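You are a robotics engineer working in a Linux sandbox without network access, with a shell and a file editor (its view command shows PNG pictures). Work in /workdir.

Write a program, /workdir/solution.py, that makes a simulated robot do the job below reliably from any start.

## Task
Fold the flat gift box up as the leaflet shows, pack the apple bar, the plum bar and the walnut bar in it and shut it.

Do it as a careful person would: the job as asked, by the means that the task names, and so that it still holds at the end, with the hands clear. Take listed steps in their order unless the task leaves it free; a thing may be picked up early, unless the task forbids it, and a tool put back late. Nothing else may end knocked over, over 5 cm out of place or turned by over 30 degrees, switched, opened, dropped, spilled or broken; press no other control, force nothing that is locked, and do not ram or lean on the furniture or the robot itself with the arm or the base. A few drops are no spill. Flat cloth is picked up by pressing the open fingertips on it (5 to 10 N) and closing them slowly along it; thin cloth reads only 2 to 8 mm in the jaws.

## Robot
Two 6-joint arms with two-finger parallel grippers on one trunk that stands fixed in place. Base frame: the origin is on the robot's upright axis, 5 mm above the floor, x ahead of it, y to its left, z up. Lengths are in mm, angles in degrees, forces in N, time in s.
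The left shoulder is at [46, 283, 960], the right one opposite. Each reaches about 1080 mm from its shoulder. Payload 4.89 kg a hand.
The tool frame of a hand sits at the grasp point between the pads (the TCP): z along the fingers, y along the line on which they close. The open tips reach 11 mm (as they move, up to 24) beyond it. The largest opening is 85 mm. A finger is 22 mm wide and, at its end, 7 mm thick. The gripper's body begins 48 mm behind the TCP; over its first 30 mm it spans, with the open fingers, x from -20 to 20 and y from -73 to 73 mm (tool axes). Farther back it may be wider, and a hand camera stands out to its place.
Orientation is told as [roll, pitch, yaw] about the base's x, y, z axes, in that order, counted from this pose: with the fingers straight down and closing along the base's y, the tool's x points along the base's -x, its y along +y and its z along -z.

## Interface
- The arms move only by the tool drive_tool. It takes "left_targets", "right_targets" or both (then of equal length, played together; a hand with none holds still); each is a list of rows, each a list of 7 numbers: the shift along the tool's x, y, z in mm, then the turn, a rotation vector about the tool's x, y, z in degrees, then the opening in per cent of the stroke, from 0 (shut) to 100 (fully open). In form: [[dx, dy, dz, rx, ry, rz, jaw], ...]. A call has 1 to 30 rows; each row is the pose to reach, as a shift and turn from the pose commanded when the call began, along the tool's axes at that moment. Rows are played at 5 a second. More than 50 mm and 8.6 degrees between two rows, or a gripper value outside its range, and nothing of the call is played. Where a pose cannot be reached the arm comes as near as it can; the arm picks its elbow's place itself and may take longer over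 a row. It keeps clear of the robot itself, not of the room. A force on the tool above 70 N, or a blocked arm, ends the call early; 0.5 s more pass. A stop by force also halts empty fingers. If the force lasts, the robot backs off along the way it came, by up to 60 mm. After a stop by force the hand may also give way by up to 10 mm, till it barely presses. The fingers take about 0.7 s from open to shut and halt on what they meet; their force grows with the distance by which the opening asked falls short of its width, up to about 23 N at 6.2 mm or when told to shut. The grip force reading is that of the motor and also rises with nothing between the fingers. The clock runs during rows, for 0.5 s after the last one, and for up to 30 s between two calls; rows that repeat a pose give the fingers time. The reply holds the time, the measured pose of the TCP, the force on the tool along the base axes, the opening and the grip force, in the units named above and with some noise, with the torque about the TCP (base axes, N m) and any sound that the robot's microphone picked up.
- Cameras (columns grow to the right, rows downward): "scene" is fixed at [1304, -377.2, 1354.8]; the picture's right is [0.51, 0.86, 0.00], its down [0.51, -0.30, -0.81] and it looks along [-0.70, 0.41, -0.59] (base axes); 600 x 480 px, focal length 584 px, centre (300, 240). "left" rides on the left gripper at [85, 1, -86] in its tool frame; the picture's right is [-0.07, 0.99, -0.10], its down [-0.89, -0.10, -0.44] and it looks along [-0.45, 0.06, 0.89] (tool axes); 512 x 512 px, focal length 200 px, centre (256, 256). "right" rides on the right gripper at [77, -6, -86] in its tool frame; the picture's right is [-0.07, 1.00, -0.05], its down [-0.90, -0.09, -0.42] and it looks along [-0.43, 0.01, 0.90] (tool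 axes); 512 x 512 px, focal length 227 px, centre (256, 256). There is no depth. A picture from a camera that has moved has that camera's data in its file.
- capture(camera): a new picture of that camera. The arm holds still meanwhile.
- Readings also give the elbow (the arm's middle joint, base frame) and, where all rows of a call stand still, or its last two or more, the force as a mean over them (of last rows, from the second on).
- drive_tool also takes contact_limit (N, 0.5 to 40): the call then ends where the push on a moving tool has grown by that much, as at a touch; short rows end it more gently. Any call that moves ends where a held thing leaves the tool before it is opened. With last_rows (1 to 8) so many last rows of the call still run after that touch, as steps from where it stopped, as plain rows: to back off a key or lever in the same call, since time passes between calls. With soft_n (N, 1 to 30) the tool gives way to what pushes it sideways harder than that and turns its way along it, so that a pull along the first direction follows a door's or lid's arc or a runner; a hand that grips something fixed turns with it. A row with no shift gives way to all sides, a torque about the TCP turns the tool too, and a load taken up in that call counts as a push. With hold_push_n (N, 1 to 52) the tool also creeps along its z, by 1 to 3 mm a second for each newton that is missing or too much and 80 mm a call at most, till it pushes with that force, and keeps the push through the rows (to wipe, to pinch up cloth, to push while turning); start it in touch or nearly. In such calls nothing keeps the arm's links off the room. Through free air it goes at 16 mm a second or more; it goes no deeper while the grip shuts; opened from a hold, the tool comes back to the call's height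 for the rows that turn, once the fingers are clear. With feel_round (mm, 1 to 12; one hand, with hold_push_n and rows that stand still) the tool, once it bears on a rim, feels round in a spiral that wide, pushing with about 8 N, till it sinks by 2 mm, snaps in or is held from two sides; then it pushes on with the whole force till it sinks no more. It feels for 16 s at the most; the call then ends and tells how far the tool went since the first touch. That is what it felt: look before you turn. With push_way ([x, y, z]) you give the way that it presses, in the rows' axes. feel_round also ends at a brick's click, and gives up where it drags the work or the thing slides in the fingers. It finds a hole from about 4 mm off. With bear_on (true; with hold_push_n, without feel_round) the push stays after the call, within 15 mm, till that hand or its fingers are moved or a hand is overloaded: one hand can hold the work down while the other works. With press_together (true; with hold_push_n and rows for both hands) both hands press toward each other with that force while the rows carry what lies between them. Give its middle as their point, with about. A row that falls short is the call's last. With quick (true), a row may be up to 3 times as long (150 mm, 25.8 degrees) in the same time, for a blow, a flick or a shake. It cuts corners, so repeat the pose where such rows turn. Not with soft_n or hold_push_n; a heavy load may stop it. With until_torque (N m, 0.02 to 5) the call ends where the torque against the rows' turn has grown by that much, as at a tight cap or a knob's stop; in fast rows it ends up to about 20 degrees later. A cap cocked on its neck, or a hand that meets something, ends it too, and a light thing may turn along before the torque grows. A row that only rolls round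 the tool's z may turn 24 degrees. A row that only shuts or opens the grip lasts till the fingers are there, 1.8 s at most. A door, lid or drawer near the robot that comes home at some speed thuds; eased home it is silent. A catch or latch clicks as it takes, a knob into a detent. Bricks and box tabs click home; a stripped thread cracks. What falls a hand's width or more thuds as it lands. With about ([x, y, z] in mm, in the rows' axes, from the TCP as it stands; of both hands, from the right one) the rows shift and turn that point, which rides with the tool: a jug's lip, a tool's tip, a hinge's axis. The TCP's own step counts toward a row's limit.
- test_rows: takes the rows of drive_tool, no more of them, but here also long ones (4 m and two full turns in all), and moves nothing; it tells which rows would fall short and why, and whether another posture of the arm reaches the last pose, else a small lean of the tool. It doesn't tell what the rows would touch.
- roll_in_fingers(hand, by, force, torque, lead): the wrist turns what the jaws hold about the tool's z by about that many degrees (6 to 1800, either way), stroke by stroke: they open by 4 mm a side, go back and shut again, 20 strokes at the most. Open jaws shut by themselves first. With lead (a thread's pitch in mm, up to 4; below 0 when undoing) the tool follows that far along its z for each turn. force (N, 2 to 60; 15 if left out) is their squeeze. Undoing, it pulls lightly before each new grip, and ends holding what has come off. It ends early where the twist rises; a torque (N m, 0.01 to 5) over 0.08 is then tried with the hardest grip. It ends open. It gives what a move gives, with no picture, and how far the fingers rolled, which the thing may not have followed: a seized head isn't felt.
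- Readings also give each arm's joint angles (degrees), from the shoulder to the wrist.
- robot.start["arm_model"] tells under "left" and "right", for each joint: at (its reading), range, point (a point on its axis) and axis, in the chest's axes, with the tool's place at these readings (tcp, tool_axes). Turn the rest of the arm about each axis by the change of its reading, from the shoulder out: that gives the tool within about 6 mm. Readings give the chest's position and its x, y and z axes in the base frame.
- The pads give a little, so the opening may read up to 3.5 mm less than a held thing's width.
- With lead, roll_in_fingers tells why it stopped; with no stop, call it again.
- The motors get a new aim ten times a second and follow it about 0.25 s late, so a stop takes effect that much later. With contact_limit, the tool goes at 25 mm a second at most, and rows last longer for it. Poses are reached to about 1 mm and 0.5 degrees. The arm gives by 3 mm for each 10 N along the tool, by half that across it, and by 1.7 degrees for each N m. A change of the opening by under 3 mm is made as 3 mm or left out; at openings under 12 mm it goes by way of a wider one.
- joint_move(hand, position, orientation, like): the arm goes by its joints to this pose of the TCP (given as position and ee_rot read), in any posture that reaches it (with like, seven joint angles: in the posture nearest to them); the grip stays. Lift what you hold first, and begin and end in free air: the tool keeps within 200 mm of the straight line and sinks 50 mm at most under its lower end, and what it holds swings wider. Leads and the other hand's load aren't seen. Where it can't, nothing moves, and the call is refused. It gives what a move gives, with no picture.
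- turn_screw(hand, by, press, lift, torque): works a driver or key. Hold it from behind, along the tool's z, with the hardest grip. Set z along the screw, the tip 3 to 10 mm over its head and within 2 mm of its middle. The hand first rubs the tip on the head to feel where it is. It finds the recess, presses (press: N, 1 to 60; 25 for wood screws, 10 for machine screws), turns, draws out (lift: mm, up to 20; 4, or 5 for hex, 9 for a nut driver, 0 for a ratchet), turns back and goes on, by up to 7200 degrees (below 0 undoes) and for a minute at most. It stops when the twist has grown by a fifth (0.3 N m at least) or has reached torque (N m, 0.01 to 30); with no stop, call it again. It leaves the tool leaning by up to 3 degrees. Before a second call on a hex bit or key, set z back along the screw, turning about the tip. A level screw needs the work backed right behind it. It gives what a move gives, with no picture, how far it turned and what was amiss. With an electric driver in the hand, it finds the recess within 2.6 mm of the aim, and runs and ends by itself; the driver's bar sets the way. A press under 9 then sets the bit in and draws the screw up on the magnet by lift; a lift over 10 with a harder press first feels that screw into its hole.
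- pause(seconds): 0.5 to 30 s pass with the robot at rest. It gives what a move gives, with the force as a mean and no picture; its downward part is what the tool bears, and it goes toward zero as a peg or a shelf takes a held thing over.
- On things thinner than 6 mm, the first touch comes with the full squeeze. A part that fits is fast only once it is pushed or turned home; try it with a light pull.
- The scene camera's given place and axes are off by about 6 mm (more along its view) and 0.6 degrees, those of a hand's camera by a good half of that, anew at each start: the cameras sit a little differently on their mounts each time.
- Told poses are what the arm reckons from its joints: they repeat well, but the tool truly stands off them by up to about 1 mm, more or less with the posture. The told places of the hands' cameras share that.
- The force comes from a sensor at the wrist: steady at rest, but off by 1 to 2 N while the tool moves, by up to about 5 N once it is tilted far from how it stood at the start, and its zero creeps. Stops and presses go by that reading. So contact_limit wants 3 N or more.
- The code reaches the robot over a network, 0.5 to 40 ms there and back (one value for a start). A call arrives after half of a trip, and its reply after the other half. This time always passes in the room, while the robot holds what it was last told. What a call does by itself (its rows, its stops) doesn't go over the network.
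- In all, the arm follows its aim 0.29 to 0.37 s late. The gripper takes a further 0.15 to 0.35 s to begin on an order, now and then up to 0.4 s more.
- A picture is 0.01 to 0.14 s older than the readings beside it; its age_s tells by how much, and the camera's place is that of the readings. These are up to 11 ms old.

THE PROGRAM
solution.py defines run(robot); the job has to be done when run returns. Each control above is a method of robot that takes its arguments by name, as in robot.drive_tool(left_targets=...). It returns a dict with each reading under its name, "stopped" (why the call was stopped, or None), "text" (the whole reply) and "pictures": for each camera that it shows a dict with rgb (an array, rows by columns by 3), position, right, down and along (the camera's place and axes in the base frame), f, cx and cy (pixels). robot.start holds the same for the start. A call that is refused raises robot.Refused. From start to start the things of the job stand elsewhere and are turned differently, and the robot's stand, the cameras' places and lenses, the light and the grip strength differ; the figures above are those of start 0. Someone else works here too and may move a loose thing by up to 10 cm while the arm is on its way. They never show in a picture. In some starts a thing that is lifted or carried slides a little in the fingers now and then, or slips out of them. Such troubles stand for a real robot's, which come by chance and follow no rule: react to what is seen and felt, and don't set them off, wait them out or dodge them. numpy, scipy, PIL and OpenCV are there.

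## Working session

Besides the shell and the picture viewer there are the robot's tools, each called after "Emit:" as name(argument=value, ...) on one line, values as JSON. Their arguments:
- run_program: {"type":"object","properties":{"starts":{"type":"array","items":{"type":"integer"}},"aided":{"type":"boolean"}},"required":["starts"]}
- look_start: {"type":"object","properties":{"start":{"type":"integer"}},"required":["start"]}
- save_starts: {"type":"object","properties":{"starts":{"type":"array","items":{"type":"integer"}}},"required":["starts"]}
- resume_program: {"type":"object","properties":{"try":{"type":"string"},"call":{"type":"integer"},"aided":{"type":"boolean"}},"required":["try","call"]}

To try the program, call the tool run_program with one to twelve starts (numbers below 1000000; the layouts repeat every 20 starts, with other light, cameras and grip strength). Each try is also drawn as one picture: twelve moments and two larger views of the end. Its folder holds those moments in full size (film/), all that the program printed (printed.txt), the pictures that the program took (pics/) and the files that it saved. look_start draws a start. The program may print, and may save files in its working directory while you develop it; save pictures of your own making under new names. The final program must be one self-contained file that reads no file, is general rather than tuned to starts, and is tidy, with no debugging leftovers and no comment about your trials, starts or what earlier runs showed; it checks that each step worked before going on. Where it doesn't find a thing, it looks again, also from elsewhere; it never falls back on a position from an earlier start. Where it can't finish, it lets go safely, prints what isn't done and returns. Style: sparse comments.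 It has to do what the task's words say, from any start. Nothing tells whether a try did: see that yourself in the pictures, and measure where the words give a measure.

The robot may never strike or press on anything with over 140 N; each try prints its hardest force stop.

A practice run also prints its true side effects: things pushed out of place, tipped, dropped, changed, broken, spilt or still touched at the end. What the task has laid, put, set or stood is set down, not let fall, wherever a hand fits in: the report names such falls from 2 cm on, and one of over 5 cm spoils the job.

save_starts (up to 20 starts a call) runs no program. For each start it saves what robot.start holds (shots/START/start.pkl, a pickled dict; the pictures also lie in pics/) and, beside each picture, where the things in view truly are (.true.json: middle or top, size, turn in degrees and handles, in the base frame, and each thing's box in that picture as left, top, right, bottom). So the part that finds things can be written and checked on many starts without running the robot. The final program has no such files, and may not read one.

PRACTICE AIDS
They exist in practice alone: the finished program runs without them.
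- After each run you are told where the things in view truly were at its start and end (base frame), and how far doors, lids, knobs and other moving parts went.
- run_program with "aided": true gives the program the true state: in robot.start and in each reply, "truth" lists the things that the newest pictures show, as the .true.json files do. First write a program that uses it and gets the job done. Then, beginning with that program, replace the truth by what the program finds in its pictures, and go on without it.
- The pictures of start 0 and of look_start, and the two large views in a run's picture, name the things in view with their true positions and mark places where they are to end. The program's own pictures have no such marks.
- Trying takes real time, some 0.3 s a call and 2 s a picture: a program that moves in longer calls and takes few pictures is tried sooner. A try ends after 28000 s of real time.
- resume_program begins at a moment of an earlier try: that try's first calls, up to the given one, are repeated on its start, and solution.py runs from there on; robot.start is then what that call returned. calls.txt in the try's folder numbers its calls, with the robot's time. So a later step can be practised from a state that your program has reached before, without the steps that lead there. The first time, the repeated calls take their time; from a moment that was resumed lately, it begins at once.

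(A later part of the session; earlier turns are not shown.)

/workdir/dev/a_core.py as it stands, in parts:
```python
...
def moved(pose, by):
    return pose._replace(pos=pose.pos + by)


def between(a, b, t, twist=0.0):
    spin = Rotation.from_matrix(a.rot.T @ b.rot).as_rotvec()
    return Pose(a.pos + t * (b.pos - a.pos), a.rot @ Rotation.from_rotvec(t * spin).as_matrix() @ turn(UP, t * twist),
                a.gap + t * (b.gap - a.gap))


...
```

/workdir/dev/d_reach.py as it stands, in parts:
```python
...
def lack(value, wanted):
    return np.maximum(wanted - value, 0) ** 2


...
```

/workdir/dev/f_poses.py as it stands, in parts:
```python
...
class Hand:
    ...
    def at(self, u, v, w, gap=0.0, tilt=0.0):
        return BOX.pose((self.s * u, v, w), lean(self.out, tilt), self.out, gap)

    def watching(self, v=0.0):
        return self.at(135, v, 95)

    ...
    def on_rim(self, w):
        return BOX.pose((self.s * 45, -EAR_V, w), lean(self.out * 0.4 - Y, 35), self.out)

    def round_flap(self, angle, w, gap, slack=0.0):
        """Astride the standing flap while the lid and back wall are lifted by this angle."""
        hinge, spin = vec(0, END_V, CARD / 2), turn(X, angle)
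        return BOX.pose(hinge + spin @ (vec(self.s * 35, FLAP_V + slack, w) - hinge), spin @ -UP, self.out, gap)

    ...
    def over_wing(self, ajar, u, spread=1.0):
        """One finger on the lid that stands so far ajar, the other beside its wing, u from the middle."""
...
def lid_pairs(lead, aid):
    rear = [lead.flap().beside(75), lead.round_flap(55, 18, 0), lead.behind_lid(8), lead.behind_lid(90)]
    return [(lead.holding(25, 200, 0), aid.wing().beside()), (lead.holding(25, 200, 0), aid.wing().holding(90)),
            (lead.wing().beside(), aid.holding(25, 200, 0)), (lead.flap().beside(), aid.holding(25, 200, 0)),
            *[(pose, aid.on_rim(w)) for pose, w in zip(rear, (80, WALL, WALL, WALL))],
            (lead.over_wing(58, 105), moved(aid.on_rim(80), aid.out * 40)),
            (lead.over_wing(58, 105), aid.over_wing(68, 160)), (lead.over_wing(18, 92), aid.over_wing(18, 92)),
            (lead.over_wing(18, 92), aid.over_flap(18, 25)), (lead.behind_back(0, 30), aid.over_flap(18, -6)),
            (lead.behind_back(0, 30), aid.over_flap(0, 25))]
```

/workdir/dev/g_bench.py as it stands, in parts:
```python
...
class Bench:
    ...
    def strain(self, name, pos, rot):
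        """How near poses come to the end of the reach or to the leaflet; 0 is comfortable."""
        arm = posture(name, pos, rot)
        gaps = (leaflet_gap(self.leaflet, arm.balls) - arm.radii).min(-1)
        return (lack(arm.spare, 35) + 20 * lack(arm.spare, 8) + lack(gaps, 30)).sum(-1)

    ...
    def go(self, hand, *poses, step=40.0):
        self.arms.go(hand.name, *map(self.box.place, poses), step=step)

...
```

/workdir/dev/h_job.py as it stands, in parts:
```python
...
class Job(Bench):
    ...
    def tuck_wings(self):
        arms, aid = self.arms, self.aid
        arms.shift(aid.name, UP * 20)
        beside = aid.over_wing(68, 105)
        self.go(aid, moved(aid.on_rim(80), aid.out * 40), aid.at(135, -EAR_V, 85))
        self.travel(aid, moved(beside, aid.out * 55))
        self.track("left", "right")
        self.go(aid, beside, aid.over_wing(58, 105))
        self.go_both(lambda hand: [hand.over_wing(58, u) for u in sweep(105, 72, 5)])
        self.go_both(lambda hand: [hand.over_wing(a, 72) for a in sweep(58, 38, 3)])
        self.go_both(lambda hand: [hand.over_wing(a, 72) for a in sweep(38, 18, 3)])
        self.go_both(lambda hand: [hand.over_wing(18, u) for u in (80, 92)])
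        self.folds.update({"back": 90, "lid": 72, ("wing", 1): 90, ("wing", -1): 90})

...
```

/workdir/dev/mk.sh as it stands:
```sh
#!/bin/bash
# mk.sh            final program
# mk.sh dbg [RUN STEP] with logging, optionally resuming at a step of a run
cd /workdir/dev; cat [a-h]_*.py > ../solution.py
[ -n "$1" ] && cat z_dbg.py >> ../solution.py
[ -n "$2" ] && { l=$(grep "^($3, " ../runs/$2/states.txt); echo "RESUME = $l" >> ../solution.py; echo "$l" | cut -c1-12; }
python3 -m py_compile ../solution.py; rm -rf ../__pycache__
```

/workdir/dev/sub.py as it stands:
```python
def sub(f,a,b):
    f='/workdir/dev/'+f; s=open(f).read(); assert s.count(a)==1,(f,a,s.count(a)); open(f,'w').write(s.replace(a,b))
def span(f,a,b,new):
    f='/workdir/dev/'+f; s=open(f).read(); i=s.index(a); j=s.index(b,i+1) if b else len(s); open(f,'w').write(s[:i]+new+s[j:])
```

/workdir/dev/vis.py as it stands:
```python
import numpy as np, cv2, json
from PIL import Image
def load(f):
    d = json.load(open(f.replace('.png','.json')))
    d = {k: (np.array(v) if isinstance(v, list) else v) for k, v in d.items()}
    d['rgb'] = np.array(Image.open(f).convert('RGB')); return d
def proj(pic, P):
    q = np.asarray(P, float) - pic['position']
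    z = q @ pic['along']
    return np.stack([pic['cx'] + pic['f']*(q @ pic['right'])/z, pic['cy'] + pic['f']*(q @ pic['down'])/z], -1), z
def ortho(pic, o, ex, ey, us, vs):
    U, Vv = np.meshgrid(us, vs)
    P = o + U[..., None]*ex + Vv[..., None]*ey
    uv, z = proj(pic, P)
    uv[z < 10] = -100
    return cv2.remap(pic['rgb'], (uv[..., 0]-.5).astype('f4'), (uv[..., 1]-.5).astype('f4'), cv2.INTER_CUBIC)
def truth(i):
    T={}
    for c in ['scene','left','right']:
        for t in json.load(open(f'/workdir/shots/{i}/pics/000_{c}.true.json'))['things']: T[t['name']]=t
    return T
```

```bash
cd /workdir/dev; OMP_NUM_THREADS=1 python3 -u mock.py 8 11 15 18 22 25 26 28 31 34 35 38 39 | sed 's/\[420.0, 193.0, 265.0\]//'
```

```text
15 survey 102 left row 0 11 ball 33 -0.0 [-340.  283.  244.] [ 38. 133. 273.]
8 tuck_wings 311 left row 3 7 ball 23 -0.0 [-108.  -91.  104.] [-238.  151.  297.]
11 survey 102 left row 0 12 ball 32 3.0 [-476.   49.  266.] [ -1. 129. 258.]
18 survey 102 left row 0 15 ball 32 4.0 [-415.  -74.  285.] [-122.  139.  277.]
8 (140 20 0 l) r0/0 r0/0 r0/0 (-75 100 -15 r) Lerr5,-1,0 tuck_wings:lL=0 tuck_flap:lL=8 shut:lL=18
11 (0 0 0 l) r0/0 r0/0 r-12/0 (-125 100 0 r) Lerr2,-3,0 survey:lL=3
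15 (140 -80 0 l) r0/0 r0/0 r0/0 (0 50 0 l) Lerr-8,1,-1 survey:lL=0
18 (0 0 0 l) r0/0 r0/0 r0/0 (-25 25 0 r) Lerr-7,-1,0 survey:lL=4
22 (-20 -20 0 r) r0/0 r0/0 r0/0 (-25 25 -15 l) Lerr-3,0,0 
25 (160 -20 0 r) r0/0 r0/0 r0/0 (-200 75 -30 r) Lerr2,4,0 park:lL=13
26 (-20 20 0 r) r12/0 r0/0 r0/0 (0 0 0 l) Lerr-0,-3,0 
28 (140 20 0 l) r0/0 r0/0 r0/0 (-100 125 -15 r) Lerr-6,-3,0 tuck_wings:lL=10
31 (0 0 0 l) r0/0 r0/0 r-12/0 (-125 100 0 r) Lerr0,-4,0 
34 (0 0 0 l) l0/0 r0/0 r0/0 (-100 50 0 r) Lerr-0,-5,-2 
35 (140 -80 0 l) r0/0 r0/0 r0/0 (0 50 0 l) Lerr-0,-2,-1 
38 (0 0 0 l) r0/0 r0/0 r0/0 (-25 25 0 r) Lerr3,-0,0 
39 (0 0 0 l) r0/0 r0/0 l-12/0 (-75 -50 30 l) Lerr-9,3,0 
```

```bash
cd /workdir/dev; python3 - <<'E'
from sub import *
sub('f_poses.py',"""            (lead.over_wing(58, 105), moved(aid.on_rim(80), aid.out * 40)),
""","""            *[(lead.over_wing(58, 105), pose) for pose in aid.off_rim()], (lead.watching(), aid.watching()),
""")
sub('f_poses.py',"""    def round_flap(""","""    def off_rim(self):
        return [between(moved(self.on_rim(80), self.out * 40), self.at(135, -EAR_V, 85), t) for t in (0, 0.5, 1)]

    def round_flap(""")
sub('h_job.py',"self.go(aid, moved(aid.on_rim(80), aid.out * 40), aid.at(135, -EAR_V, 85))","self.go(aid, *aid.off_rim())")
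sub('g_bench.py',"lack(gaps, 30)).sum(-1)","lack(gaps, 30) + 20 * lack(gaps, 15)).sum(-1)")
E
OMP_NUM_THREADS=1 python3 -u mock.py | sed 's/Lerr.*265.0\]//'; ./mk.sh dbg
```

```text
0 (0 0 0 l) r0/0 l0/0 r0/0 (-25 -25 30 l)  
1 (0 0 0 l) r0/0 l0/0 r0/0 (-150 25 0 l)  
2 (-20 -20 0 r) r0/0 r0/0 r0/0 (-25 25 -15 l)  
3 (0 0 0 l) l0/0 r0/0 l0/0 (-25 25 0 r)  
4 (-40 0 0 l) l0/0 r-24/-12 r0/0 (-125 75 -15 r)  drag:lL=17
5 (160 -20 0 r) r0/0 r0/0 r0/0 (-200 75 -30 r)  
6 (-20 20 0 r) r12/0 r0/0 r0/0 (0 0 0 l)  
7 (0 0 0 r) l0/0 l0/0 r0/0 (-25 0 30 l)  
8 (140 20 0 l) r0/0 r0/0 r0/0 (-100 125 -15 r)  tuck_wings:lL=10
9 (0 0 0 l) r0/0 r0/0 r12/12 (-125 25 0 r)  drag:lL=17
10 (0 0 0 r) r-12/0 r0/0 r0/0 (-75 -25 0 l)  
11 (0 0 0 l) r0/0 r0/0 r-12/0 (-125 100 0 r)  
12 (-60 0 0 l) r0/0 r0/0 r0/0 (-50 50 15 r)  
13 (0 0 0 r) r0/0 r0/0 r0/0 (0 50 30 r)  drag:lL=18
14 (0 0 0 l) r0/0 r0/0 l0/0 (-100 50 0 r)  survey:lL=12
15 (140 -80 0 l) r0/0 r0/0 r0/0 (0 50 0 l)  
16 (0 0 0 l) r0/0 r0/0 r12/0 (-150 0 0 r)  
17 (0 0 0 l) r0/0 l0/0 r0/0 (-75 0 0 r)  
18 (0 0 0 l) r0/0 r0/0 r0/0 (-25 25 0 r)  survey:lL=4
19 (0 0 0 l) r0/0 r0/0 l-12/0 (-75 -50 30 l)  survey:lL=17
```

Emit:
run_program(starts=[2,5,6,8,15,9,11,12,14,16,17,18], aided=true)

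```text
start 2: the program ran to its end; ended at 590 s after 345 calls; force stops 0; side effects: none; picture: runs/034_start2/film.png
truly, at the start (base frame, mm): flat gift box middle [625.0, -230.0, 751.0], turned 85.0 degrees; apple bar middle [457.0, -8.0, 759.0], turned 15.0 degrees; flat gift box inside top [623.0, -229.0, 753.0], turned 85.0 degrees; plum bar middle [604.0, -49.0, 759.0], turned -26.0 degrees; walnut bar middle [853.0, -88.0, 759.0], turned -36.0 degrees; leaflet middle [658.0, 130.0, 882.0], turned -14.0 degrees; flat gift box left side middle [616.0, -335.0, 751.0], turned to 0.0 degrees (shut 90.0, open 0.0); flat gift box left back ear middle [506.0, -325.0, 751.0], turned to 0.0 degrees (shut 90.0, open 0.0); flat gift box left front ear middle [728.0, -344.0, 751.0], turned to -0.0 degrees (shut 90.0, open 0.0); flat gift box left lid wing middle [398.0, -306.0, 751.0], turned to 0.0 degrees (shut 90.0, open 0.0); flat gift box back wall middle [514.0, -220.0, 751.0], turned to -0.0 degrees (shut 90.0, open 0.0); flat gift box front wall middle [735.0, -239.0, 751.0], turned to -0.0 degrees (shut 90.0, open 0.0); flat gift box right side middle [634.0, -124.0, 751.0], turned to 0.0 degrees (shut 90.0, open 0.0); flat gift box wall top middle [762.0, -241.0, 751.0], turned to -0.0 degrees (shut 90.0, open 0.0); flat gift box right back ear middle [524.0, -115.0, 751.0], turned to 0.0 degrees (shut 90.0, open 0.0); flat gift box inner wall middle [789.0, -243.0, 751.0], turned to 0.0 degrees (shut 90.0, open 0.0)
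truly, at the end (base frame, mm): flat gift box left lid wing middle [547.0, -300.0, 781.0], turned to 87.7 degrees (shut 90.0, open 0.0); flat gift box left side middle [546.0, -304.0, 775.0], turned to 89.5 degrees (shut 90.0, open 0.0); flat gift box lid middle [571.0, -226.0, 800.0], turned to 89.1 degrees (shut 90.0, open 0.0); flat gift box back wall middle [494.0, -197.0, 775.0], turned to 90.5 degrees (shut 90.0, open 0.0); flat gift box wall top middle [653.0, -257.0, 800.0], turned to 83.7 degrees (shut 90.0, open 0.0); flat gift box lid flap middle [647.0, -255.0, 781.0], turned to 91.2 degrees (shut 90.0, open 0.0); leaflet middle [658.0, 130.0, 882.0], turned -14.0 degrees; flat gift box inner wall middle [650.0, -256.0, 776.0], turned to 95.4 degrees (shut 90.0, open 0.0); flat gift box front wall middle [657.0, -258.0, 775.0], turned to 89.4 degrees (shut 90.0, open 0.0)
truly, parts that move: flat gift box left side turns from 90 (shut) to 0 (open) degrees: 0 at the start, 0 to 151.2 on the way, 89.5 at the end; flat gift box left back ear turns from 90 (shut) to 0 (open) degrees: 0 at the start, -46.3 to 161.6 on the way, 92.3 at the end; flat gift box left front ear turns from 90 (shut) to 0 (open) degrees: -0 at the start, -46.4 to 154.6 on the way, 89.6 at the end; flat gift box left lid wing turns from 90 (shut) to 0 (open) degrees: 0 at the start, 0 to 112 on the way, 87.7 at the end; flat gift box back wall turns from 90 (shut) to 0 (open) degrees: -0 at the start, -1.4 to 90.5 on the way, 90.5 at the end; flat gift box front wall turns from 90 (shut) to 0 (open) degrees: -0 at the start, -0.1 to 90.6 on the way, 89.4 at the end; flat gift box right side turns from 90 (shut) to 0 (open) degrees: 0 at the start, 0 to 153 on the way, 90 at the end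; flat gift box wall top turns from 90 (shut) to 0 (open) degrees: -0 at the start, -0 to 86.6 on the way, 83.7 at the end

start 5: the program ran to its end; ended at 233 s after 139 calls; force stops 0; side effects: none; picture: runs/034_start5/film.png
truly, at the start (base frame, mm): flat gift box middle [480.0, -259.0, 747.0], turned -80.0 degrees; apple bar middle [624.0, -68.0, 754.0], turned -10.0 degrees; flat gift box inside top [482.0, -259.0, 749.0], turned -80.0 degrees; plum bar middle [366.0, 36.0, 754.0], turned -46.0 degrees; walnut bar middle [751.0, -66.0, 754.0], turned 123.0 degrees; leaflet middle [630.0, 150.0, 878.0], turned -8.0 degrees; flat gift box right side middle [498.0, -363.0, 747.0], turned to 0.0 degrees (shut 90.0, open 0.0); flat gift box right back ear middle [607.0, -344.0, 747.0], turned to 0.0 degrees (shut 90.0, open 0.0); flat gift box right front ear middle [387.0, -382.0, 747.0], turned to -0.0 degrees (shut 90.0, open 0.0); flat gift box right lid wing middle [713.0, -316.0, 747.0], turned to 0.0 degrees (shut 90.0, open 0.0); flat gift box left back ear middle [571.0, -136.0, 747.0], turned to 0.0 degrees (shut 90.0, open 0.0); flat gift box back wall middle [590.0, -240.0, 747.0], turned to -0.0 degrees (shut 90.0, open 0.0); flat gift box left lid wing middle [681.0, -128.0, 747.0], turned to 0.0 degrees (shut 90.0, open 0.0); flat gift box left side middle [463.0, -155.0, 747.0], turned to 0.0 degrees (shut 90.0, open 0.0); flat gift box front wall middle [371.0, -278.0, 747.0], turned to -0.0 degrees (shut 90.0, open 0.0); flat gift box wall top middle [344.0, -282.0, 747.0], turned to -0.0 degrees (shut 90.0, open 0.0)
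truly, at the end (base frame, mm): flat gift box middle [611.0, -285.0, 747.0], turned -84.0 degrees; apple bar middle [624.0, -68.0, 754.0], turned -10.0 degrees; flat gift box inside top [613.0, -285.0, 749.0], turned -84.0 degrees; plum bar middle [366.0, 36.0, 754.0], turned -46.0 degrees; walnut bar middle [757.0, -63.0, 754.0], turned 132.0 degrees; flat gift box inner wall middle [497.0, -297.0, 809.0], turned to 64.0 degrees (shut 90.0, open 0.0); flat gift box wall top middle [490.0, -297.0, 785.0], turned to 1.5 degrees (shut 90.0, open 0.0); flat gift box right front ear middle [532.0, -346.0, 771.0], turned to 87.3 degrees (shut 90.0, open 0.0); flat gift box front wall middle [509.0, -295.0, 765.0], turned to 47.0 degrees (shut 90.0, open 0.0); flat gift box right side middle [619.0, -366.0, 771.0], turned to 89.8 degrees (shut 90.0, open 0.0); flat gift box left front ear middle [522.0, -240.0, 773.0], turned to 88.4 degrees (shut 90.0, open 0.0); leaflet middle [630.0, 150.0, 878.0], turned -8.0 degrees; flat gift box right back ear middle [698.0, -331.0, 771.0], turned to 93.1 degrees (shut 90.0, open 0.0)
truly, parts that move: flat gift box right side turns from 90 (shut) to 0 (open) degrees: 0 at the start, 0 to 154.3 on the way, 89.8 at the end; flat gift box right back ear turns from 90 (shut) to 0 (open) degrees: 0 at the start, -57.2 to 160.9 on the way, 93.1 at the end; flat gift box right front ear turns from 90 (shut) to 0 (open) degrees: -0 at the start, -57.3 to 153.1 on the way, 87.3 at the end; flat gift box right lid wing turns from 90 (shut) to 0 (open) degrees: 0 at the start, 0 to 0 on the way, 0 at the end; flat gift box left back ear turns from 90 (shut) to 0 (open) degrees: 0 at the start, -37.3 to 165 on the way, 94.6 at the end; flat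 gift box back wall turns from 90 (shut) to 0 (open) degrees: -0 at the start, -0 to -0 on the way, 0 at the end; flat gift box left lid wing turns from 90 (shut) to 0 (open) degrees: 0 at the start, 0 to 0 on the way, 0 at the end; flat gift box left side turns from 90 (shut) to 0 (open) degrees: 0 at the start, 0 to 148.9 on the way, 87 at the end
FAILED the right hand was held up

start 6: the program ran to its end; ended at 516 s after 316 calls; force stops 0; side effects: none; picture: runs/034_start6/film.png
truly, at the start (base frame, mm): flat gift box middle [668.0, -134.0, 737.0], turned 68.0 degrees; apple bar middle [897.0, -22.0, 744.0], turned -99.0 degrees; flat gift box inside top [666.0, -133.0, 738.0], turned 68.0 degrees; plum bar middle [528.0, 188.0, 744.0], turned -37.0 degrees; walnut bar middle [678.0, 126.0, 744.0], turned -175.0 degrees; leaflet middle [793.0, 275.0, 868.0], turned -32.0 degrees; flat gift box left back ear middle [526.0, -189.0, 737.0], turned to 0.0 degrees (shut 90.0, open 0.0); flat gift box left side middle [628.0, -231.0, 737.0], turned to 0.0 degrees (shut 90.0, open 0.0); flat gift box left lid wing middle [429.0, -139.0, 737.0], turned to 0.0 degrees (shut 90.0, open 0.0); flat gift box back wall middle [565.0, -92.0, 737.0], turned to -0.0 degrees (shut 90.0, open 0.0); flat gift box right back ear middle [606.0, 6.0, 737.0], turned to 0.0 degrees (shut 90.0, open 0.0); flat gift box right lid wing middle [501.0, 38.0, 737.0], turned to 0.0 degrees (shut 90.0, open 0.0); flat gift box lid middle [468.0, -52.0, 737.0], turned to 0.0 degrees (shut 90.0, open 0.0); flat gift box right side middle [708.0, -36.0, 737.0], turned to 0.0 degrees (shut 90.0, open 0.0); flat gift box left front ear middle [732.0, -274.0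, 737.0], turned to -0.0 degrees (shut 90.0, open 0.0); flat gift box lid flap middle [374.0, -14.0, 737.0], turned to 0.0 degrees (shut 90.0, open 0.0)
truly, at the end (base frame, mm): 
truly, parts that move: flat gift box left back ear turns from 90 (shut) to 0 (open) degrees: 0 at the start, -48.7 to 160.6 on the way, 91.6 at the end; flat gift box left side turns from 90 (shut) to 0 (open) degrees: 0 at the start, 0 to 151.8 on the way, 89.6 at the end; flat gift box left lid wing turns from 90 (shut) to 0 (open) degrees: 0 at the start, 0 to 110.9 on the way, 87.7 at the end; flat gift box back wall turns from 90 (shut) to 0 (open) degrees: -0 at the start, -1.8 to 90.5 on the way, 90.5 at the end; flat gift box right back ear turns from 90 (shut) to 0 (open) degrees: 0 at the start, -52 to 159.2 on the way, 90.1 at the end; flat gift box right lid wing turns from 90 (shut) to 0 (open) degrees: 0 at the start, 0 to 112.4 on the way, 87.7 at the end; flat gift box lid turns from 90 (shut) to 0 (open) degrees: 0 at the start, -0.7 to 89.8 on the way, 89.8 at the end; flat gift box right side turns from 90 (shut) to 0 (open) degrees: 0 at the start, 0 to 152.8 on the way, 89.6 at the end

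start 8: the program ran to its end; ended at 628 s after 397 calls; force stops 0; side effects: none; picture: runs/034_start8/film.png
truly, at the start (base frame, mm): flat gift box middle [423.0, -217.0, 748.0], turned -105.0 degrees; apple bar middle [453.0, 5.0, 756.0], turned 150.0 degrees; flat gift box inside top [425.0, -218.0, 750.0], turned -105.0 degrees; plum bar middle [786.0, -59.0, 756.0], turned 142.0 degrees; walnut bar middle [618.0, -29.0, 756.0], turned -169.0 degrees; leaflet middle [599.0, 164.0, 879.0], turned -16.0 degrees; flat gift box right lid wing middle [610.0, -366.0, 748.0], turned to 0.0 degrees (shut 90.0, open 0.0); flat gift box lid flap middle [729.0, -299.0, 748.0], turned to 0.0 degrees (shut 90.0, open 0.0); flat gift box lid middle [632.0, -273.0, 748.0], turned to 0.0 degrees (shut 90.0, open 0.0); flat gift box right back ear middle [502.0, -348.0, 748.0], turned to 0.0 degrees (shut 90.0, open 0.0); flat gift box back wall middle [530.0, -246.0, 748.0], turned to -0.0 degrees (shut 90.0, open 0.0); flat gift box left lid wing middle [660.0, -182.0, 748.0], turned to 0.0 degrees (shut 90.0, open 0.0); flat gift box left side middle [450.0, -115.0, 748.0], turned to 0.0 degrees (shut 90.0, open 0.0); flat gift box left back ear middle [557.0, -144.0, 748.0], turned to 0.0 degrees (shut 90.0, open 0.0); flat gift box right side middle [396.0, -319.0, 748.0], turned to 0.0 degrees (shut 90.0, open 0.0); flat gift box left front ear middle [342.0, -86.0, 748.0], turned to -0.0 degrees (shut 90.0, open 0.0)
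truly, at the end (base frame, mm): leaflet middle [599.0, 164.0, 879.0], turned -16.0 degrees; flat gift box right lid wing middle [509.0, -238.0, 777.0], turned to 87.8 degrees (shut 90.0, open 0.0); flat gift box right side middle [507.0, -241.0, 772.0], turned to 90.0 degrees (shut 90.0, open 0.0); flat gift box lid middle [534.0, -164.0, 796.0], turned to 89.7 degrees (shut 90.0, open 0.0)
truly, parts that move: flat gift box right lid wing turns from 90 (shut) to 0 (open) degrees: 0 at the start, 0 to 111.4 on the way, 87.8 at the end; flat gift box lid flap turns from 90 (shut) to 0 (open) degrees: 0 at the start, 0 to 133.5 on the way, 90.6 at the end; flat gift box lid turns from 90 (shut) to 0 (open) degrees: 0 at the start, -0.9 to 89.7 on the way, 89.7 at the end; flat gift box right back ear turns from 90 (shut) to 0 (open) degrees: 0 at the start, -51.7 to 163.5 on the way, 93.2 at the end; flat gift box back wall turns from 90 (shut) to 0 (open) degrees: -0 at the start, -0.1 to 90.6 on the way, 90.6 at the end; flat gift box left lid wing turns from 90 (shut) to 0 (open) degrees: 0 at the start, 0 to 110.8 on the way, 87.7 at the end; flat gift box left side turns from 90 (shut) to 0 (open) degrees: 0 at the start, 0 to 151 on the way, 89.6 at the end; flat gift box left back ear turns from 90 (shut) to 0 (open) degrees: 0 at the start, -45.4 to 162.4 on the way, 93.7 at the end

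start 15: the program ran to its end; ended at 573 s after 326 calls; force stops 0; side effects: none; picture: runs/034_start15/film.png
truly, at the start (base frame, mm): flat gift box middle [377.0, -64.0, 739.0], turned -73.0 degrees; apple bar middle [514.0, 144.0, 746.0], turned -164.0 degrees; flat gift box inside top [379.0, -64.0, 740.0], turned -73.0 degrees; plum bar middle [781.0, 73.0, 746.0], turned 79.0 degrees; walnut bar middle [628.0, 162.0, 746.0], turned -177.0 degrees; leaflet middle [511.0, 327.0, 870.0], turned 1.0 degrees; flat gift box right lid wing middle [615.0, -93.0, 739.0], turned to 0.0 degrees (shut 90.0, open 0.0); flat gift box right back ear middle [513.0, -133.0, 739.0], turned to 0.0 degrees (shut 90.0, open 0.0); flat gift box left lid wing middle [560.0, 91.0, 739.0], turned to 0.0 degrees (shut 90.0, open 0.0); flat gift box right side middle [408.0, -165.0, 739.0], turned to 0.0 degrees (shut 90.0, open 0.0); flat gift box lid middle [584.0, -2.0, 739.0], turned to 0.0 degrees (shut 90.0, open 0.0); flat gift box back wall middle [483.0, -32.0, 739.0], turned to -0.0 degrees (shut 90.0, open 0.0); flat gift box left back ear middle [452.0, 68.0, 739.0], turned to 0.0 degrees (shut 90.0, open 0.0); flat gift box lid flap middle [681.0, 27.0, 739.0], turned to 0.0 degrees (shut 90.0, open 0.0); flat gift box left side middle [347.0, 37.0, 739.0], turned to 0.0 degrees (shut 90.0, open 0.0)
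truly, at the end (base frame, mm): leaflet middle [511.0, 327.0, 870.0], turned 1.0 degrees
truly, parts that move: flat gift box right lid wing turns from 90 (shut) to 0 (open) degrees: 0 at the start, 0 to 113 on the way, 87.8 at the end; flat gift box right back ear turns from 90 (shut) to 0 (open) degrees: 0 at the start, -54.3 to 161.7 on the way, 93.6 at the end; flat gift box left lid wing turns from 90 (shut) to 0 (open) degrees: 0 at the start, 0 to 108.5 on the way, 87.8 at the end; flat gift box right side turns from 90 (shut) to 0 (open) degrees: 0 at the start, 0 to 153.4 on the way, 90 at the end; flat gift box lid turns from 90 (shut) to 0 (open) degrees: 0 at the start, -0.9 to 89.3 on the way, 89.3 at the end; flat gift box back wall turns from 90 (shut) to 0 (open) degrees: -0 at the start, -0.2 to 90.6 on the way, 90.6 at the end; flat gift box left back ear turns from 90 (shut) to 0 (open) degrees: 0 at the start, -47.1 to 161.7 on the way, 92.5 at the end; flat gift box lid flap turns from 90 (shut) to 0 (open) degrees: 0 at the start, 0 to 139.7 on the way, 91 at the end

start 9: the program ran to its end; ended at 290 s after 178 calls; force stops 0; side effects: none; picture: runs/034_start9/film.png
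truly, at the start (base frame, mm): flat gift box middle [658.0, -171.0, 743.0], turned -89.0 degrees; apple bar middle [549.0, 22.0, 750.0], turned -61.0 degrees; flat gift box inside top [660.0, -171.0, 745.0], turned -89.0 degrees; plum bar middle [652.0, 35.0, 750.0], turned 92.0 degrees; walnut bar middle [883.0, 18.0, 750.0], turned -104.0 degrees; flat gift box right side middle [661.0, -277.0, 743.0], turned to 0.0 degrees (shut 90.0, open 0.0); flat gift box right back ear middle [771.0, -274.0, 743.0], turned to 0.0 degrees (shut 90.0, open 0.0); flat gift box right front ear middle [548.0, -279.0, 743.0], turned to -0.0 degrees (shut 90.0, open 0.0); leaflet middle [701.0, 211.0, 874.0], turned -2.0 degrees; flat gift box back wall middle [769.0, -168.0, 743.0], turned to -0.0 degrees (shut 90.0, open 0.0); flat gift box front wall middle [547.0, -174.0, 743.0], turned to -0.0 degrees (shut 90.0, open 0.0); flat gift box right lid wing middle [880.0, -261.0, 743.0], turned to 0.0 degrees (shut 90.0, open 0.0); flat gift box wall top middle [520.0, -175.0, 743.0], turned to -0.0 degrees (shut 90.0, open 0.0); flat gift box inner wall middle [493.0, -175.0, 743.0], turned to 0.0 degrees (shut 90.0, open 0.0); flat gift box left front ear middle [543.0, -68.0, 743.0], turned to -0.0 degrees (shut 90.0, open 0.0); flat gift box lid middle [874.0, -166.0, 743.0], turned to 0.0 degrees (shut 90.0, open 0.0)
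truly, at the end (base frame, mm): flat gift box middle [669.0, -177.0, 743.0], turned -90.0 degrees; apple bar middle [549.0, 22.0, 750.0], turned -61.0 degrees; flat gift box inside top [671.0, -177.0, 745.0], turned -90.0 degrees; plum bar middle [718.0, 52.0, 750.0], turned 89.0 degrees; walnut bar middle [883.0, 18.0, 750.0], turned -104.0 degrees; leaflet middle [701.0, 211.0, 874.0], turned -2.0 degrees; flat gift box right front ear middle [585.0, -230.0, 768.0], turned to 87.7 degrees (shut 90.0, open 0.0)
truly, parts that move: flat gift box right side turns from 90 (shut) to 0 (open) degrees: 0 at the start, 0 to 150.3 on the way, 88.2 at the end; flat gift box right back ear turns from 90 (shut) to 0 (open) degrees: 0 at the start, -42.9 to 162.2 on the way, 92.5 at the end; flat gift box right front ear turns from 90 (shut) to 0 (open) degrees: -0 at the start, -42.9 to 153.5 on the way, 87.7 at the end; flat gift box back wall turns from 90 (shut) to 0 (open) degrees: -0 at the start, -0.1 to -0 on the way, -0.1 at the end; flat gift box front wall turns from 90 (shut) to 0 (open) degrees: -0 at the start, -0.1 to 0.1 on the way, 0.1 at the end; flat gift box right lid wing turns from 90 (shut) to 0 (open) degrees: 0 at the start, 0 to 0 on the way, 0 at the end; flat gift box wall top turns from 90 (shut) to 0 (open) degrees: -0 at the start, -0.4 to 1.7 on the way, -0.4 at the end; flat gift box inner wall turns from 90 (shut) to 0 (open) degrees: 0 at the start, 0 to 56.4 on the way, 25.8 at the end
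FAILED the tabs did not click home

start 11: the program ran to its end; ended at 551 s after 332 calls; force stops 0; side effects: none; picture: runs/034_start11/film.png
truly, at the start (base frame, mm): flat gift box middle [548.0, -312.0, 738.0], turned -100.0 degrees; apple bar middle [699.0, -55.0, 745.0], turned -141.0 degrees; flat gift box inside top [549.0, -313.0, 740.0], turned -100.0 degrees; plum bar middle [512.0, -19.0, 745.0], turned 166.0 degrees; walnut bar middle [909.0, -127.0, 745.0], turned 55.0 degrees; leaflet middle [672.0, 117.0, 869.0], turned -8.0 degrees; flat gift box right side middle [530.0, -417.0, 738.0], turned to 0.0 degrees (shut 90.0, open 0.0); flat gift box right front ear middle [419.0, -397.0, 738.0], turned to -0.0 degrees (shut 90.0, open 0.0); flat gift box front wall middle [439.0, -294.0, 738.0], turned to -0.0 degrees (shut 90.0, open 0.0); flat gift box wall top middle [412.0, -289.0, 738.0], turned to -0.0 degrees (shut 90.0, open 0.0); flat gift box inner wall middle [385.0, -284.0, 738.0], turned to 0.0 degrees (shut 90.0, open 0.0); flat gift box right back ear middle [639.0, -435.0, 738.0], turned to 0.0 degrees (shut 90.0, open 0.0); flat gift box back wall middle [657.0, -331.0, 738.0], turned to -0.0 degrees (shut 90.0, open 0.0); flat gift box left side middle [566.0, -208.0, 738.0], turned to 0.0 degrees (shut 90.0, open 0.0); flat gift box left front ear middle [455.0, -189.0, 738.0], turned to -0.0 degrees (shut 90.0, open 0.0); flat gift box left back ear middle [674.0, -227.0, 738.0], turned to 0.0 degrees (shut 90.0, open 0.0)
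truly, at the end (base frame, mm): flat gift box inside top [420.0, -212.0, 740.0], turned -101.0 degrees; flat gift box right lid wing middle [405.0, -288.0, 768.0], turned to 87.6 degrees (shut 90.0, open 0.0); flat gift box right side middle [403.0, -292.0, 762.0], turned to 89.2 degrees (shut 90.0, open 0.0); flat gift box lid middle [422.0, -212.0, 786.0], turned to 89.3 degrees (shut 90.0, open 0.0); flat gift box back wall middle [503.0, -227.0, 762.0], turned to 90.6 degrees (shut 90.0, open 0.0); flat gift box wall top middle [336.0, -196.0, 787.0], turned to 85.6 degrees (shut 90.0, open 0.0); flat gift box inner wall middle [340.0, -197.0, 763.0], turned to 93.5 degrees (shut 90.0, open 0.0); flat gift box front wall middle [333.0, -195.0, 762.0], turned to 89.4 degrees (shut 90.0, open 0.0)
truly, parts that move: flat gift box right side turns from 90 (shut) to 0 (open) degrees: 0 at the start, 0 to 149.4 on the way, 89.2 at the end; flat gift box right front ear turns from 90 (shut) to 0 (open) degrees: -0 at the start, -39.2 to 151.9 on the way, 89.6 at the end; flat gift box front wall turns from 90 (shut) to 0 (open) degrees: -0 at the start, -0.1 to 90.6 on the way, 89.4 at the end; flat gift box wall top turns from 90 (shut) to 0 (open) degrees: -0 at the start, -0 to 89.2 on the way, 85.6 at the end; flat gift box inner wall turns from 90 (shut) to 0 (open) degrees: 0 at the start, 0 to 124.9 on the way, 93.5 at the end; flat gift box right back ear turns from 90 (shut) to 0 (open) degrees: 0 at the start, -39.2 to 162.3 on the way, 93.7 at the end; flat gift box back wall turns from 90 (shut) to 0 (open) degrees: -0 at the start, -0.1 to 90.6 on the way, 90.6 at the end; flat gift box left side turns from 90 (shut) to 0 (open) degrees: 0 at the start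, 0 to 149.3 on the way, 89.2 at the end

start 12: the program ran to its end; ended at 251 s after 161 calls; force stops 0; side effects: none; picture: runs/034_start12/film.png
truly, at the start (base frame, mm): flat gift box middle [610.0, -245.0, 744.0], turned -109.0 degrees; apple bar middle [818.0, -75.0, 751.0], turned -115.0 degrees; flat gift box inside top [612.0, -246.0, 746.0], turned -109.0 degrees; plum bar middle [682.0, -20.0, 751.0], turned 2.0 degrees; walnut bar middle [483.0, -17.0, 751.0], turned 86.0 degrees; leaflet middle [709.0, 132.0, 875.0], turned -6.0 degrees; flat gift box right side middle [576.0, -345.0, 744.0], turned to 0.0 degrees (shut 90.0, open 0.0); flat gift box right back ear middle [680.0, -381.0, 744.0], turned to 0.0 degrees (shut 90.0, open 0.0); flat gift box right front ear middle [470.0, -308.0, 744.0], turned to -0.0 degrees (shut 90.0, open 0.0); flat gift box left front ear middle [539.0, -109.0, 744.0], turned to -0.0 degrees (shut 90.0, open 0.0); flat gift box back wall middle [715.0, -282.0, 744.0], turned to -0.0 degrees (shut 90.0, open 0.0); flat gift box right lid wing middle [786.0, -408.0, 744.0], turned to 0.0 degrees (shut 90.0, open 0.0); flat gift box front wall middle [506.0, -209.0, 744.0], turned to -0.0 degrees (shut 90.0, open 0.0); flat gift box wall top middle [480.0, -200.0, 744.0], turned to -0.0 degrees (shut 90.0, open 0.0); flat gift box left side middle [645.0, -146.0, 744.0], turned to 0.0 degrees (shut 90.0, open 0.0); flat gift box inner wall middle [454.0, -191.0, 744.0], turned to 0.0 degrees (shut 90.0, open 0.0)
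truly, at the end (base frame, mm): flat gift box middle [568.0, -250.0, 744.0], turned -110.0 degrees; apple bar middle [818.0, -75.0, 751.0], turned -115.0 degrees; flat gift box inside top [569.0, -250.0, 746.0], turned -110.0 degrees; plum bar middle [682.0, -20.0, 751.0], turned 2.0 degrees; walnut bar middle [483.0, -17.0, 751.0], turned 86.0 degrees; flat gift box right side middle [540.0, -327.0, 768.0], turned to 89.5 degrees (shut 90.0, open 0.0); flat gift box right front ear middle [471.0, -271.0, 769.0], turned to 87.7 degrees (shut 90.0, open 0.0); flat gift box right back ear middle [626.0, -329.0, 768.0], turned to 94.1 degrees (shut 90.0, open 0.0); flat gift box front wall middle [463.0, -213.0, 744.0], turned to 0.0 degrees (shut 90.0, open 0.0); flat gift box wall top middle [438.0, -204.0, 744.0], turned to -0.0 degrees (shut 90.0, open 0.0); flat gift box inner wall middle [412.0, -194.0, 744.0], turned to -0.0 degrees (shut 90.0, open 0.0)
truly, parts that move: flat gift box right side turns from 90 (shut) to 0 (open) degrees: 0 at the start, 0 to 152.8 on the way, 89.5 at the end; flat gift box right back ear turns from 90 (shut) to 0 (open) degrees: 0 at the start, -52.2 to 164.6 on the way, 94.1 at the end; flat gift box right front ear turns from 90 (shut) to 0 (open) degrees: -0 at the start, -52.2 to 153.8 on the way, 87.7 at the end; flat gift box left front ear turns from 90 (shut) to 0 (open) degrees: -0 at the start, -36.9 to 151.9 on the way, 86.6 at the end; flat gift box back wall turns from 90 (shut) to 0 (open) degrees: -0 at the start, -0 to 0.1 on the way, 0 at the end; flat gift box right lid wing turns from 90 (shut) to 0 (open) degrees: 0 at the start, 0 to 0 on the way, 0 at the end; flat gift box front wall turns from 90 (shut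) to 0 (open) degrees: -0 at the start, -0 to -0 on the way, 0 at the end; flat gift box wall top turns from 90 (shut) to 0 (open) degrees: -0 at the start, -0 to -0 on the way, -0 at the end
FAILED a panel would not lift off the table

start 14: the program ran to its end; ended at 26 s after 14 calls; force stops 1, the hardest at 81 N; side effects: none; picture: runs/034_start14/film.png
truly, at the start (base frame, mm): flat gift box middle [625.0, -200.0, 740.0], turned -104.0 degrees; apple bar middle [549.0, 32.0, 747.0], turned 62.0 degrees; flat gift box inside top [626.0, -200.0, 741.0], turned -104.0 degrees; plum bar middle [780.0, 20.0, 747.0], turned -31.0 degrees; walnut bar middle [665.0, 4.0, 747.0], turned -160.0 degrees; leaflet middle [775.0, 190.0, 871.0], turned -6.0 degrees; flat gift box right side middle [600.0, -302.0, 740.0], turned to 0.0 degrees (shut 90.0, open 0.0); flat gift box right back ear middle [707.0, -328.0, 740.0], turned to 0.0 degrees (shut 90.0, open 0.0); flat gift box back wall middle [732.0, -226.0, 740.0], turned to -0.0 degrees (shut 90.0, open 0.0); flat gift box right front ear middle [491.0, -276.0, 740.0], turned to -0.0 degrees (shut 90.0, open 0.0); flat gift box front wall middle [517.0, -174.0, 740.0], turned to -0.0 degrees (shut 90.0, open 0.0); flat gift box left side middle [649.0, -97.0, 740.0], turned to 0.0 degrees (shut 90.0, open 0.0); flat gift box right lid wing middle [815.0, -344.0, 740.0], turned to 0.0 degrees (shut 90.0, open 0.0); flat gift box wall top middle [490.0, -167.0, 740.0], turned to -0.0 degrees (shut 90.0, open 0.0); flat gift box left back ear middle [756.0, -123.0, 740.0], turned to 0.0 degrees (shut 90.0, open 0.0); flat gift box lid middle [835.0, -250.0, 740.0], turned to 0.0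 degrees (shut 90.0, open 0.0)
truly, at the end (base frame, mm): flat gift box middle [623.0, -200.0, 740.0], turned -104.0 degrees; apple bar middle [538.0, 6.0, 747.0], turned 55.0 degrees; flat gift box inside top [625.0, -200.0, 741.0], turned -104.0 degrees; plum bar middle [767.0, -72.0, 747.0], turned -31.0 degrees; walnut bar middle [663.0, -28.0, 747.0], turned 163.0 degrees; flat gift box right front ear middle [489.0, -276.0, 740.0], turned to 0.0 degrees (shut 90.0, open 0.0); flat gift box right side middle [598.0, -303.0, 740.0], turned to 0.0 degrees (shut 90.0, open 0.0)
truly, parts that move: flat gift box right side turns from 90 (shut) to 0 (open) degrees: 0 at the start, 0 to 0 on the way, 0 at the end; flat gift box right back ear turns from 90 (shut) to 0 (open) degrees: 0 at the start, 0 to 0 on the way, 0 at the end; flat gift box back wall turns from 90 (shut) to 0 (open) degrees: -0 at the start, -0 to -0 on the way, -0 at the end; flat gift box right front ear turns from 90 (shut) to 0 (open) degrees: -0 at the start, -0 to -0 on the way, 0 at the end; flat gift box front wall turns from 90 (shut) to 0 (open) degrees: -0 at the start, -0 to -0 on the way, 0 at the end; flat gift box left side turns from 90 (shut) to 0 (open) degrees: 0 at the start, 0 to 0 on the way, -0 at the end; flat gift box right lid wing turns from 90 (shut) to 0 (open) degrees: 0 at the start, 0 to 0 on the way, 0 at the end; flat gift box wall top turns from 90 (shut) to 0 (open) degrees: -0 at the start, -0 to -0 on the way, 0 at the end
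FAILED the left hand was held up

start 16: the program ran to its end; ended at 580 s after 336 calls; force stops 0; side effects: none; picture: runs/034_start16/film.png
truly, at the start (base frame, mm): flat gift box middle [671.0, -94.0, 740.0], turned -89.0 degrees; apple bar middle [466.0, 148.0, 746.0], turned -8.0 degrees; flat gift box inside top [673.0, -94.0, 741.0], turned -89.0 degrees; plum bar middle [623.0, 125.0, 746.0], turned 125.0 degrees; walnut bar middle [768.0, 143.0, 746.0], turned -78.0 degrees; leaflet middle [638.0, 310.0, 871.0], turned 5.0 degrees; flat gift box right front ear middle [560.0, -201.0, 740.0], turned to -0.0 degrees (shut 90.0, open 0.0); flat gift box right side middle [673.0, -199.0, 740.0], turned to 0.0 degrees (shut 90.0, open 0.0); flat gift box front wall middle [560.0, -95.0, 740.0], turned to -0.0 degrees (shut 90.0, open 0.0); flat gift box wall top middle [533.0, -96.0, 740.0], turned to -0.0 degrees (shut 90.0, open 0.0); flat gift box inner wall middle [506.0, -96.0, 740.0], turned to 0.0 degrees (shut 90.0, open 0.0); flat gift box right back ear middle [783.0, -198.0, 740.0], turned to 0.0 degrees (shut 90.0, open 0.0); flat gift box left front ear middle [557.0, 10.0, 740.0], turned to -0.0 degrees (shut 90.0, open 0.0); flat gift box back wall middle [782.0, -92.0, 740.0], turned to -0.0 degrees (shut 90.0, open 0.0); flat gift box left side middle [670.0, 12.0, 740.0], turned to 0.0 degrees (shut 90.0, open 0.0)
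truly, at the end (base frame, mm): leaflet middle [638.0, 310.0, 871.0], turned 5.0 degrees
truly, parts that move: flat gift box right front ear turns from 90 (shut) to 0 (open) degrees: -0 at the start, -46.6 to 153.6 on the way, 89.6 at the end; flat gift box right side turns from 90 (shut) to 0 (open) degrees: 0 at the start, 0 to 151.3 on the way, 89.4 at the end; flat gift box front wall turns from 90 (shut) to 0 (open) degrees: -0 at the start, -0.1 to 90.6 on the way, 89.4 at the end; flat gift box wall top turns from 90 (shut) to 0 (open) degrees: -0 at the start, -0 to 87.7 on the way, 83.3 at the end; flat gift box inner wall turns from 90 (shut) to 0 (open) degrees: 0 at the start, 0 to 125.5 on the way, 95.7 at the end; flat gift box right back ear turns from 90 (shut) to 0 (open) degrees: 0 at the start, -46.6 to 162.9 on the way, 92.9 at the end; flat gift box left front ear turns from 90 (shut) to 0 (open) degrees: -0 at the start, -42.3 to 152.2 on the way, 89.6 at the end; flat gift box back wall turns from 90 (shut) to 0 (open) degrees: -0 at the start, -0.1 to 90.6 on the way, 90.6 at the end

start 17: the program ran to its end; ended at 258 s after 162 calls; force stops 0; side effects: none; picture: runs/034_start17/film.png
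truly, at the start (base frame, mm): flat gift box middle [638.0, -97.0, 732.0], turned -99.0 degrees; apple bar middle [474.0, 144.0, 740.0], turned -79.0 degrees; flat gift box inside top [640.0, -97.0, 734.0], turned -99.0 degrees; plum bar middle [781.0, 149.0, 740.0], turned -137.0 degrees; walnut bar middle [606.0, 123.0, 740.0], turned 168.0 degrees; leaflet middle [685.0, 331.0, 864.0], turned -2.0 degrees; flat gift box right side middle [621.0, -202.0, 732.0], turned to 0.0 degrees (shut 90.0, open 0.0); flat gift box right back ear middle [730.0, -219.0, 732.0], turned to 0.0 degrees (shut 90.0, open 0.0); flat gift box right front ear middle [510.0, -184.0, 732.0], turned to -0.0 degrees (shut 90.0, open 0.0); flat gift box right lid wing middle [840.0, -226.0, 732.0], turned to 0.0 degrees (shut 90.0, open 0.0); flat gift box back wall middle [747.0, -114.0, 732.0], turned to -0.0 degrees (shut 90.0, open 0.0); flat gift box front wall middle [528.0, -80.0, 732.0], turned to -0.0 degrees (shut 90.0, open 0.0); flat gift box lid middle [852.0, -131.0, 732.0], turned to 0.0 degrees (shut 90.0, open 0.0); flat gift box wall top middle [501.0, -76.0, 732.0], turned to -0.0 degrees (shut 90.0, open 0.0); flat gift box left front ear middle [543.0, 25.0, 732.0], turned to -0.0 degrees (shut 90.0, open 0.0); flat gift box inner wall middle [475.0, -71.0, 732.0], turned to 0.0 degrees (shut 90.0, open 0.0)
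truly, at the end (base frame, mm): flat gift box middle [608.0, 49.0, 744.0], turned -91.0 degrees; apple bar middle [474.0, 144.0, 740.0], turned -79.0 degrees; flat gift box inside top [610.0, 48.0, 745.0], turned -91.0 degrees; plum bar middle [781.0, 150.0, 740.0], turned -137.0 degrees; leaflet middle [685.0, 331.0, 864.0], turned -2.0 degrees; flat gift box left front ear middle [525.0, 100.0, 775.0], turned to 88.0 degrees (shut 90.0, open 0.0)
truly, parts that move: flat gift box right side turns from 90 (shut) to 0 (open) degrees: 0 at the start, 0 to 149.9 on the way, 87.8 at the end; flat gift box right back ear turns from 90 (shut) to 0 (open) degrees: 0 at the start, -41.3 to 163.5 on the way, 92.4 at the end; flat gift box right front ear turns from 90 (shut) to 0 (open) degrees: -0 at the start, -41.4 to 154.7 on the way, 88 at the end; flat gift box right lid wing turns from 90 (shut) to 0 (open) degrees: 0 at the start, 0 to 1.4 on the way, 1.4 at the end; flat gift box back wall turns from 90 (shut) to 0 (open) degrees: -0 at the start, -0 to 8.5 on the way, 2.6 at the end; flat gift box front wall turns from 90 (shut) to 0 (open) degrees: -0 at the start, -0.1 to 89.2 on the way, 47 at the end; flat gift box lid turns from 90 (shut) to 0 (open) degrees: 0 at the start, -1.5 to 3.9 on the way, -1.5 at the end; flat gift box wall top turns from 90 (shut) to 0 (open) degrees: -0 at the start, -5.6 to 12.2 on the way, 1.4 at the end
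FAILED the tabs did not click home

start 18: the program ran to its end; ended at 513 s after 303 calls; force stops 0; side effects: none; picture: runs/034_start18/film.png
truly, at the start (base frame, mm): flat gift box middle [548.0, -170.0, 740.0], turned -105.0 degrees; apple bar middle [569.0, 24.0, 748.0], turned -90.0 degrees; flat gift box inside top [550.0, -171.0, 742.0], turned -105.0 degrees; plum bar middle [818.0, -31.0, 748.0], turned 1.0 degrees; walnut bar middle [436.0, 95.0, 748.0], turned 164.0 degrees; leaflet middle [690.0, 184.0, 872.0], turned -12.0 degrees; flat gift box right back ear middle [628.0, -301.0, 740.0], turned to 0.0 degrees (shut 90.0, open 0.0); flat gift box right side middle [521.0, -272.0, 740.0], turned to 0.0 degrees (shut 90.0, open 0.0); flat gift box right lid wing middle [736.0, -320.0, 740.0], turned to 0.0 degrees (shut 90.0, open 0.0); flat gift box back wall middle [655.0, -199.0, 740.0], turned to -0.0 degrees (shut 90.0, open 0.0); flat gift box lid middle [757.0, -227.0, 740.0], turned to 0.0 degrees (shut 90.0, open 0.0); flat gift box right front ear middle [412.0, -243.0, 740.0], turned to -0.0 degrees (shut 90.0, open 0.0); flat gift box front wall middle [442.0, -142.0, 740.0], turned to -0.0 degrees (shut 90.0, open 0.0); flat gift box lid flap middle [855.0, -253.0, 740.0], turned to 0.0 degrees (shut 90.0, open 0.0); flat gift box left back ear middle [682.0, -97.0, 740.0], turned to 0.0 degrees (shut 90.0, open 0.0); flat gift box wall top middle [415.0, -134.0, 740.0], turned to -0.0 degrees (shut 90.0, open 0.0)
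truly, at the end (base frame, mm): flat gift box inside top [502.0, -169.0, 742.0], turned -106.0 degrees; flat gift box right lid wing middle [481.0, -243.0, 769.0], turned to 87.8 degrees (shut 90.0, open 0.0); flat gift box right side middle [478.0, -247.0, 765.0], turned to 89.9 degrees (shut 90.0, open 0.0); leaflet middle [690.0, 184.0, 872.0], turned -12.0 degrees; flat gift box lid middle [505.0, -170.0, 788.0], turned to 89.7 degrees (shut 90.0, open 0.0)
truly, parts that move: flat gift box right back ear turns from 90 (shut) to 0 (open) degrees: 0 at the start, -53.5 to 163.2 on the way, 93 at the end; flat gift box right side turns from 90 (shut) to 0 (open) degrees: 0 at the start, 0 to 153.2 on the way, 89.9 at the end; flat gift box right lid wing turns from 90 (shut) to 0 (open) degrees: 0 at the start, 0 to 111.5 on the way, 87.8 at the end; flat gift box back wall turns from 90 (shut) to 0 (open) degrees: -0 at the start, -0.1 to 90.6 on the way, 90.6 at the end; flat gift box lid turns from 90 (shut) to 0 (open) degrees: 0 at the start, -0.9 to 89.7 on the way, 89.7 at the end; flat gift box right front ear turns from 90 (shut) to 0 (open) degrees: -0 at the start, -53.5 to 155 on the way, 89.6 at the end; flat gift box front wall turns from 90 (shut) to 0 (open) degrees: -0 at the start, -0.1 to 90.6 on the way, 89.4 at the end; flat gift box lid flap turns from 90 (shut) to 0 (open) degrees: 0 at the start, 0 to 140 on the way, 90.6 at the end
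```

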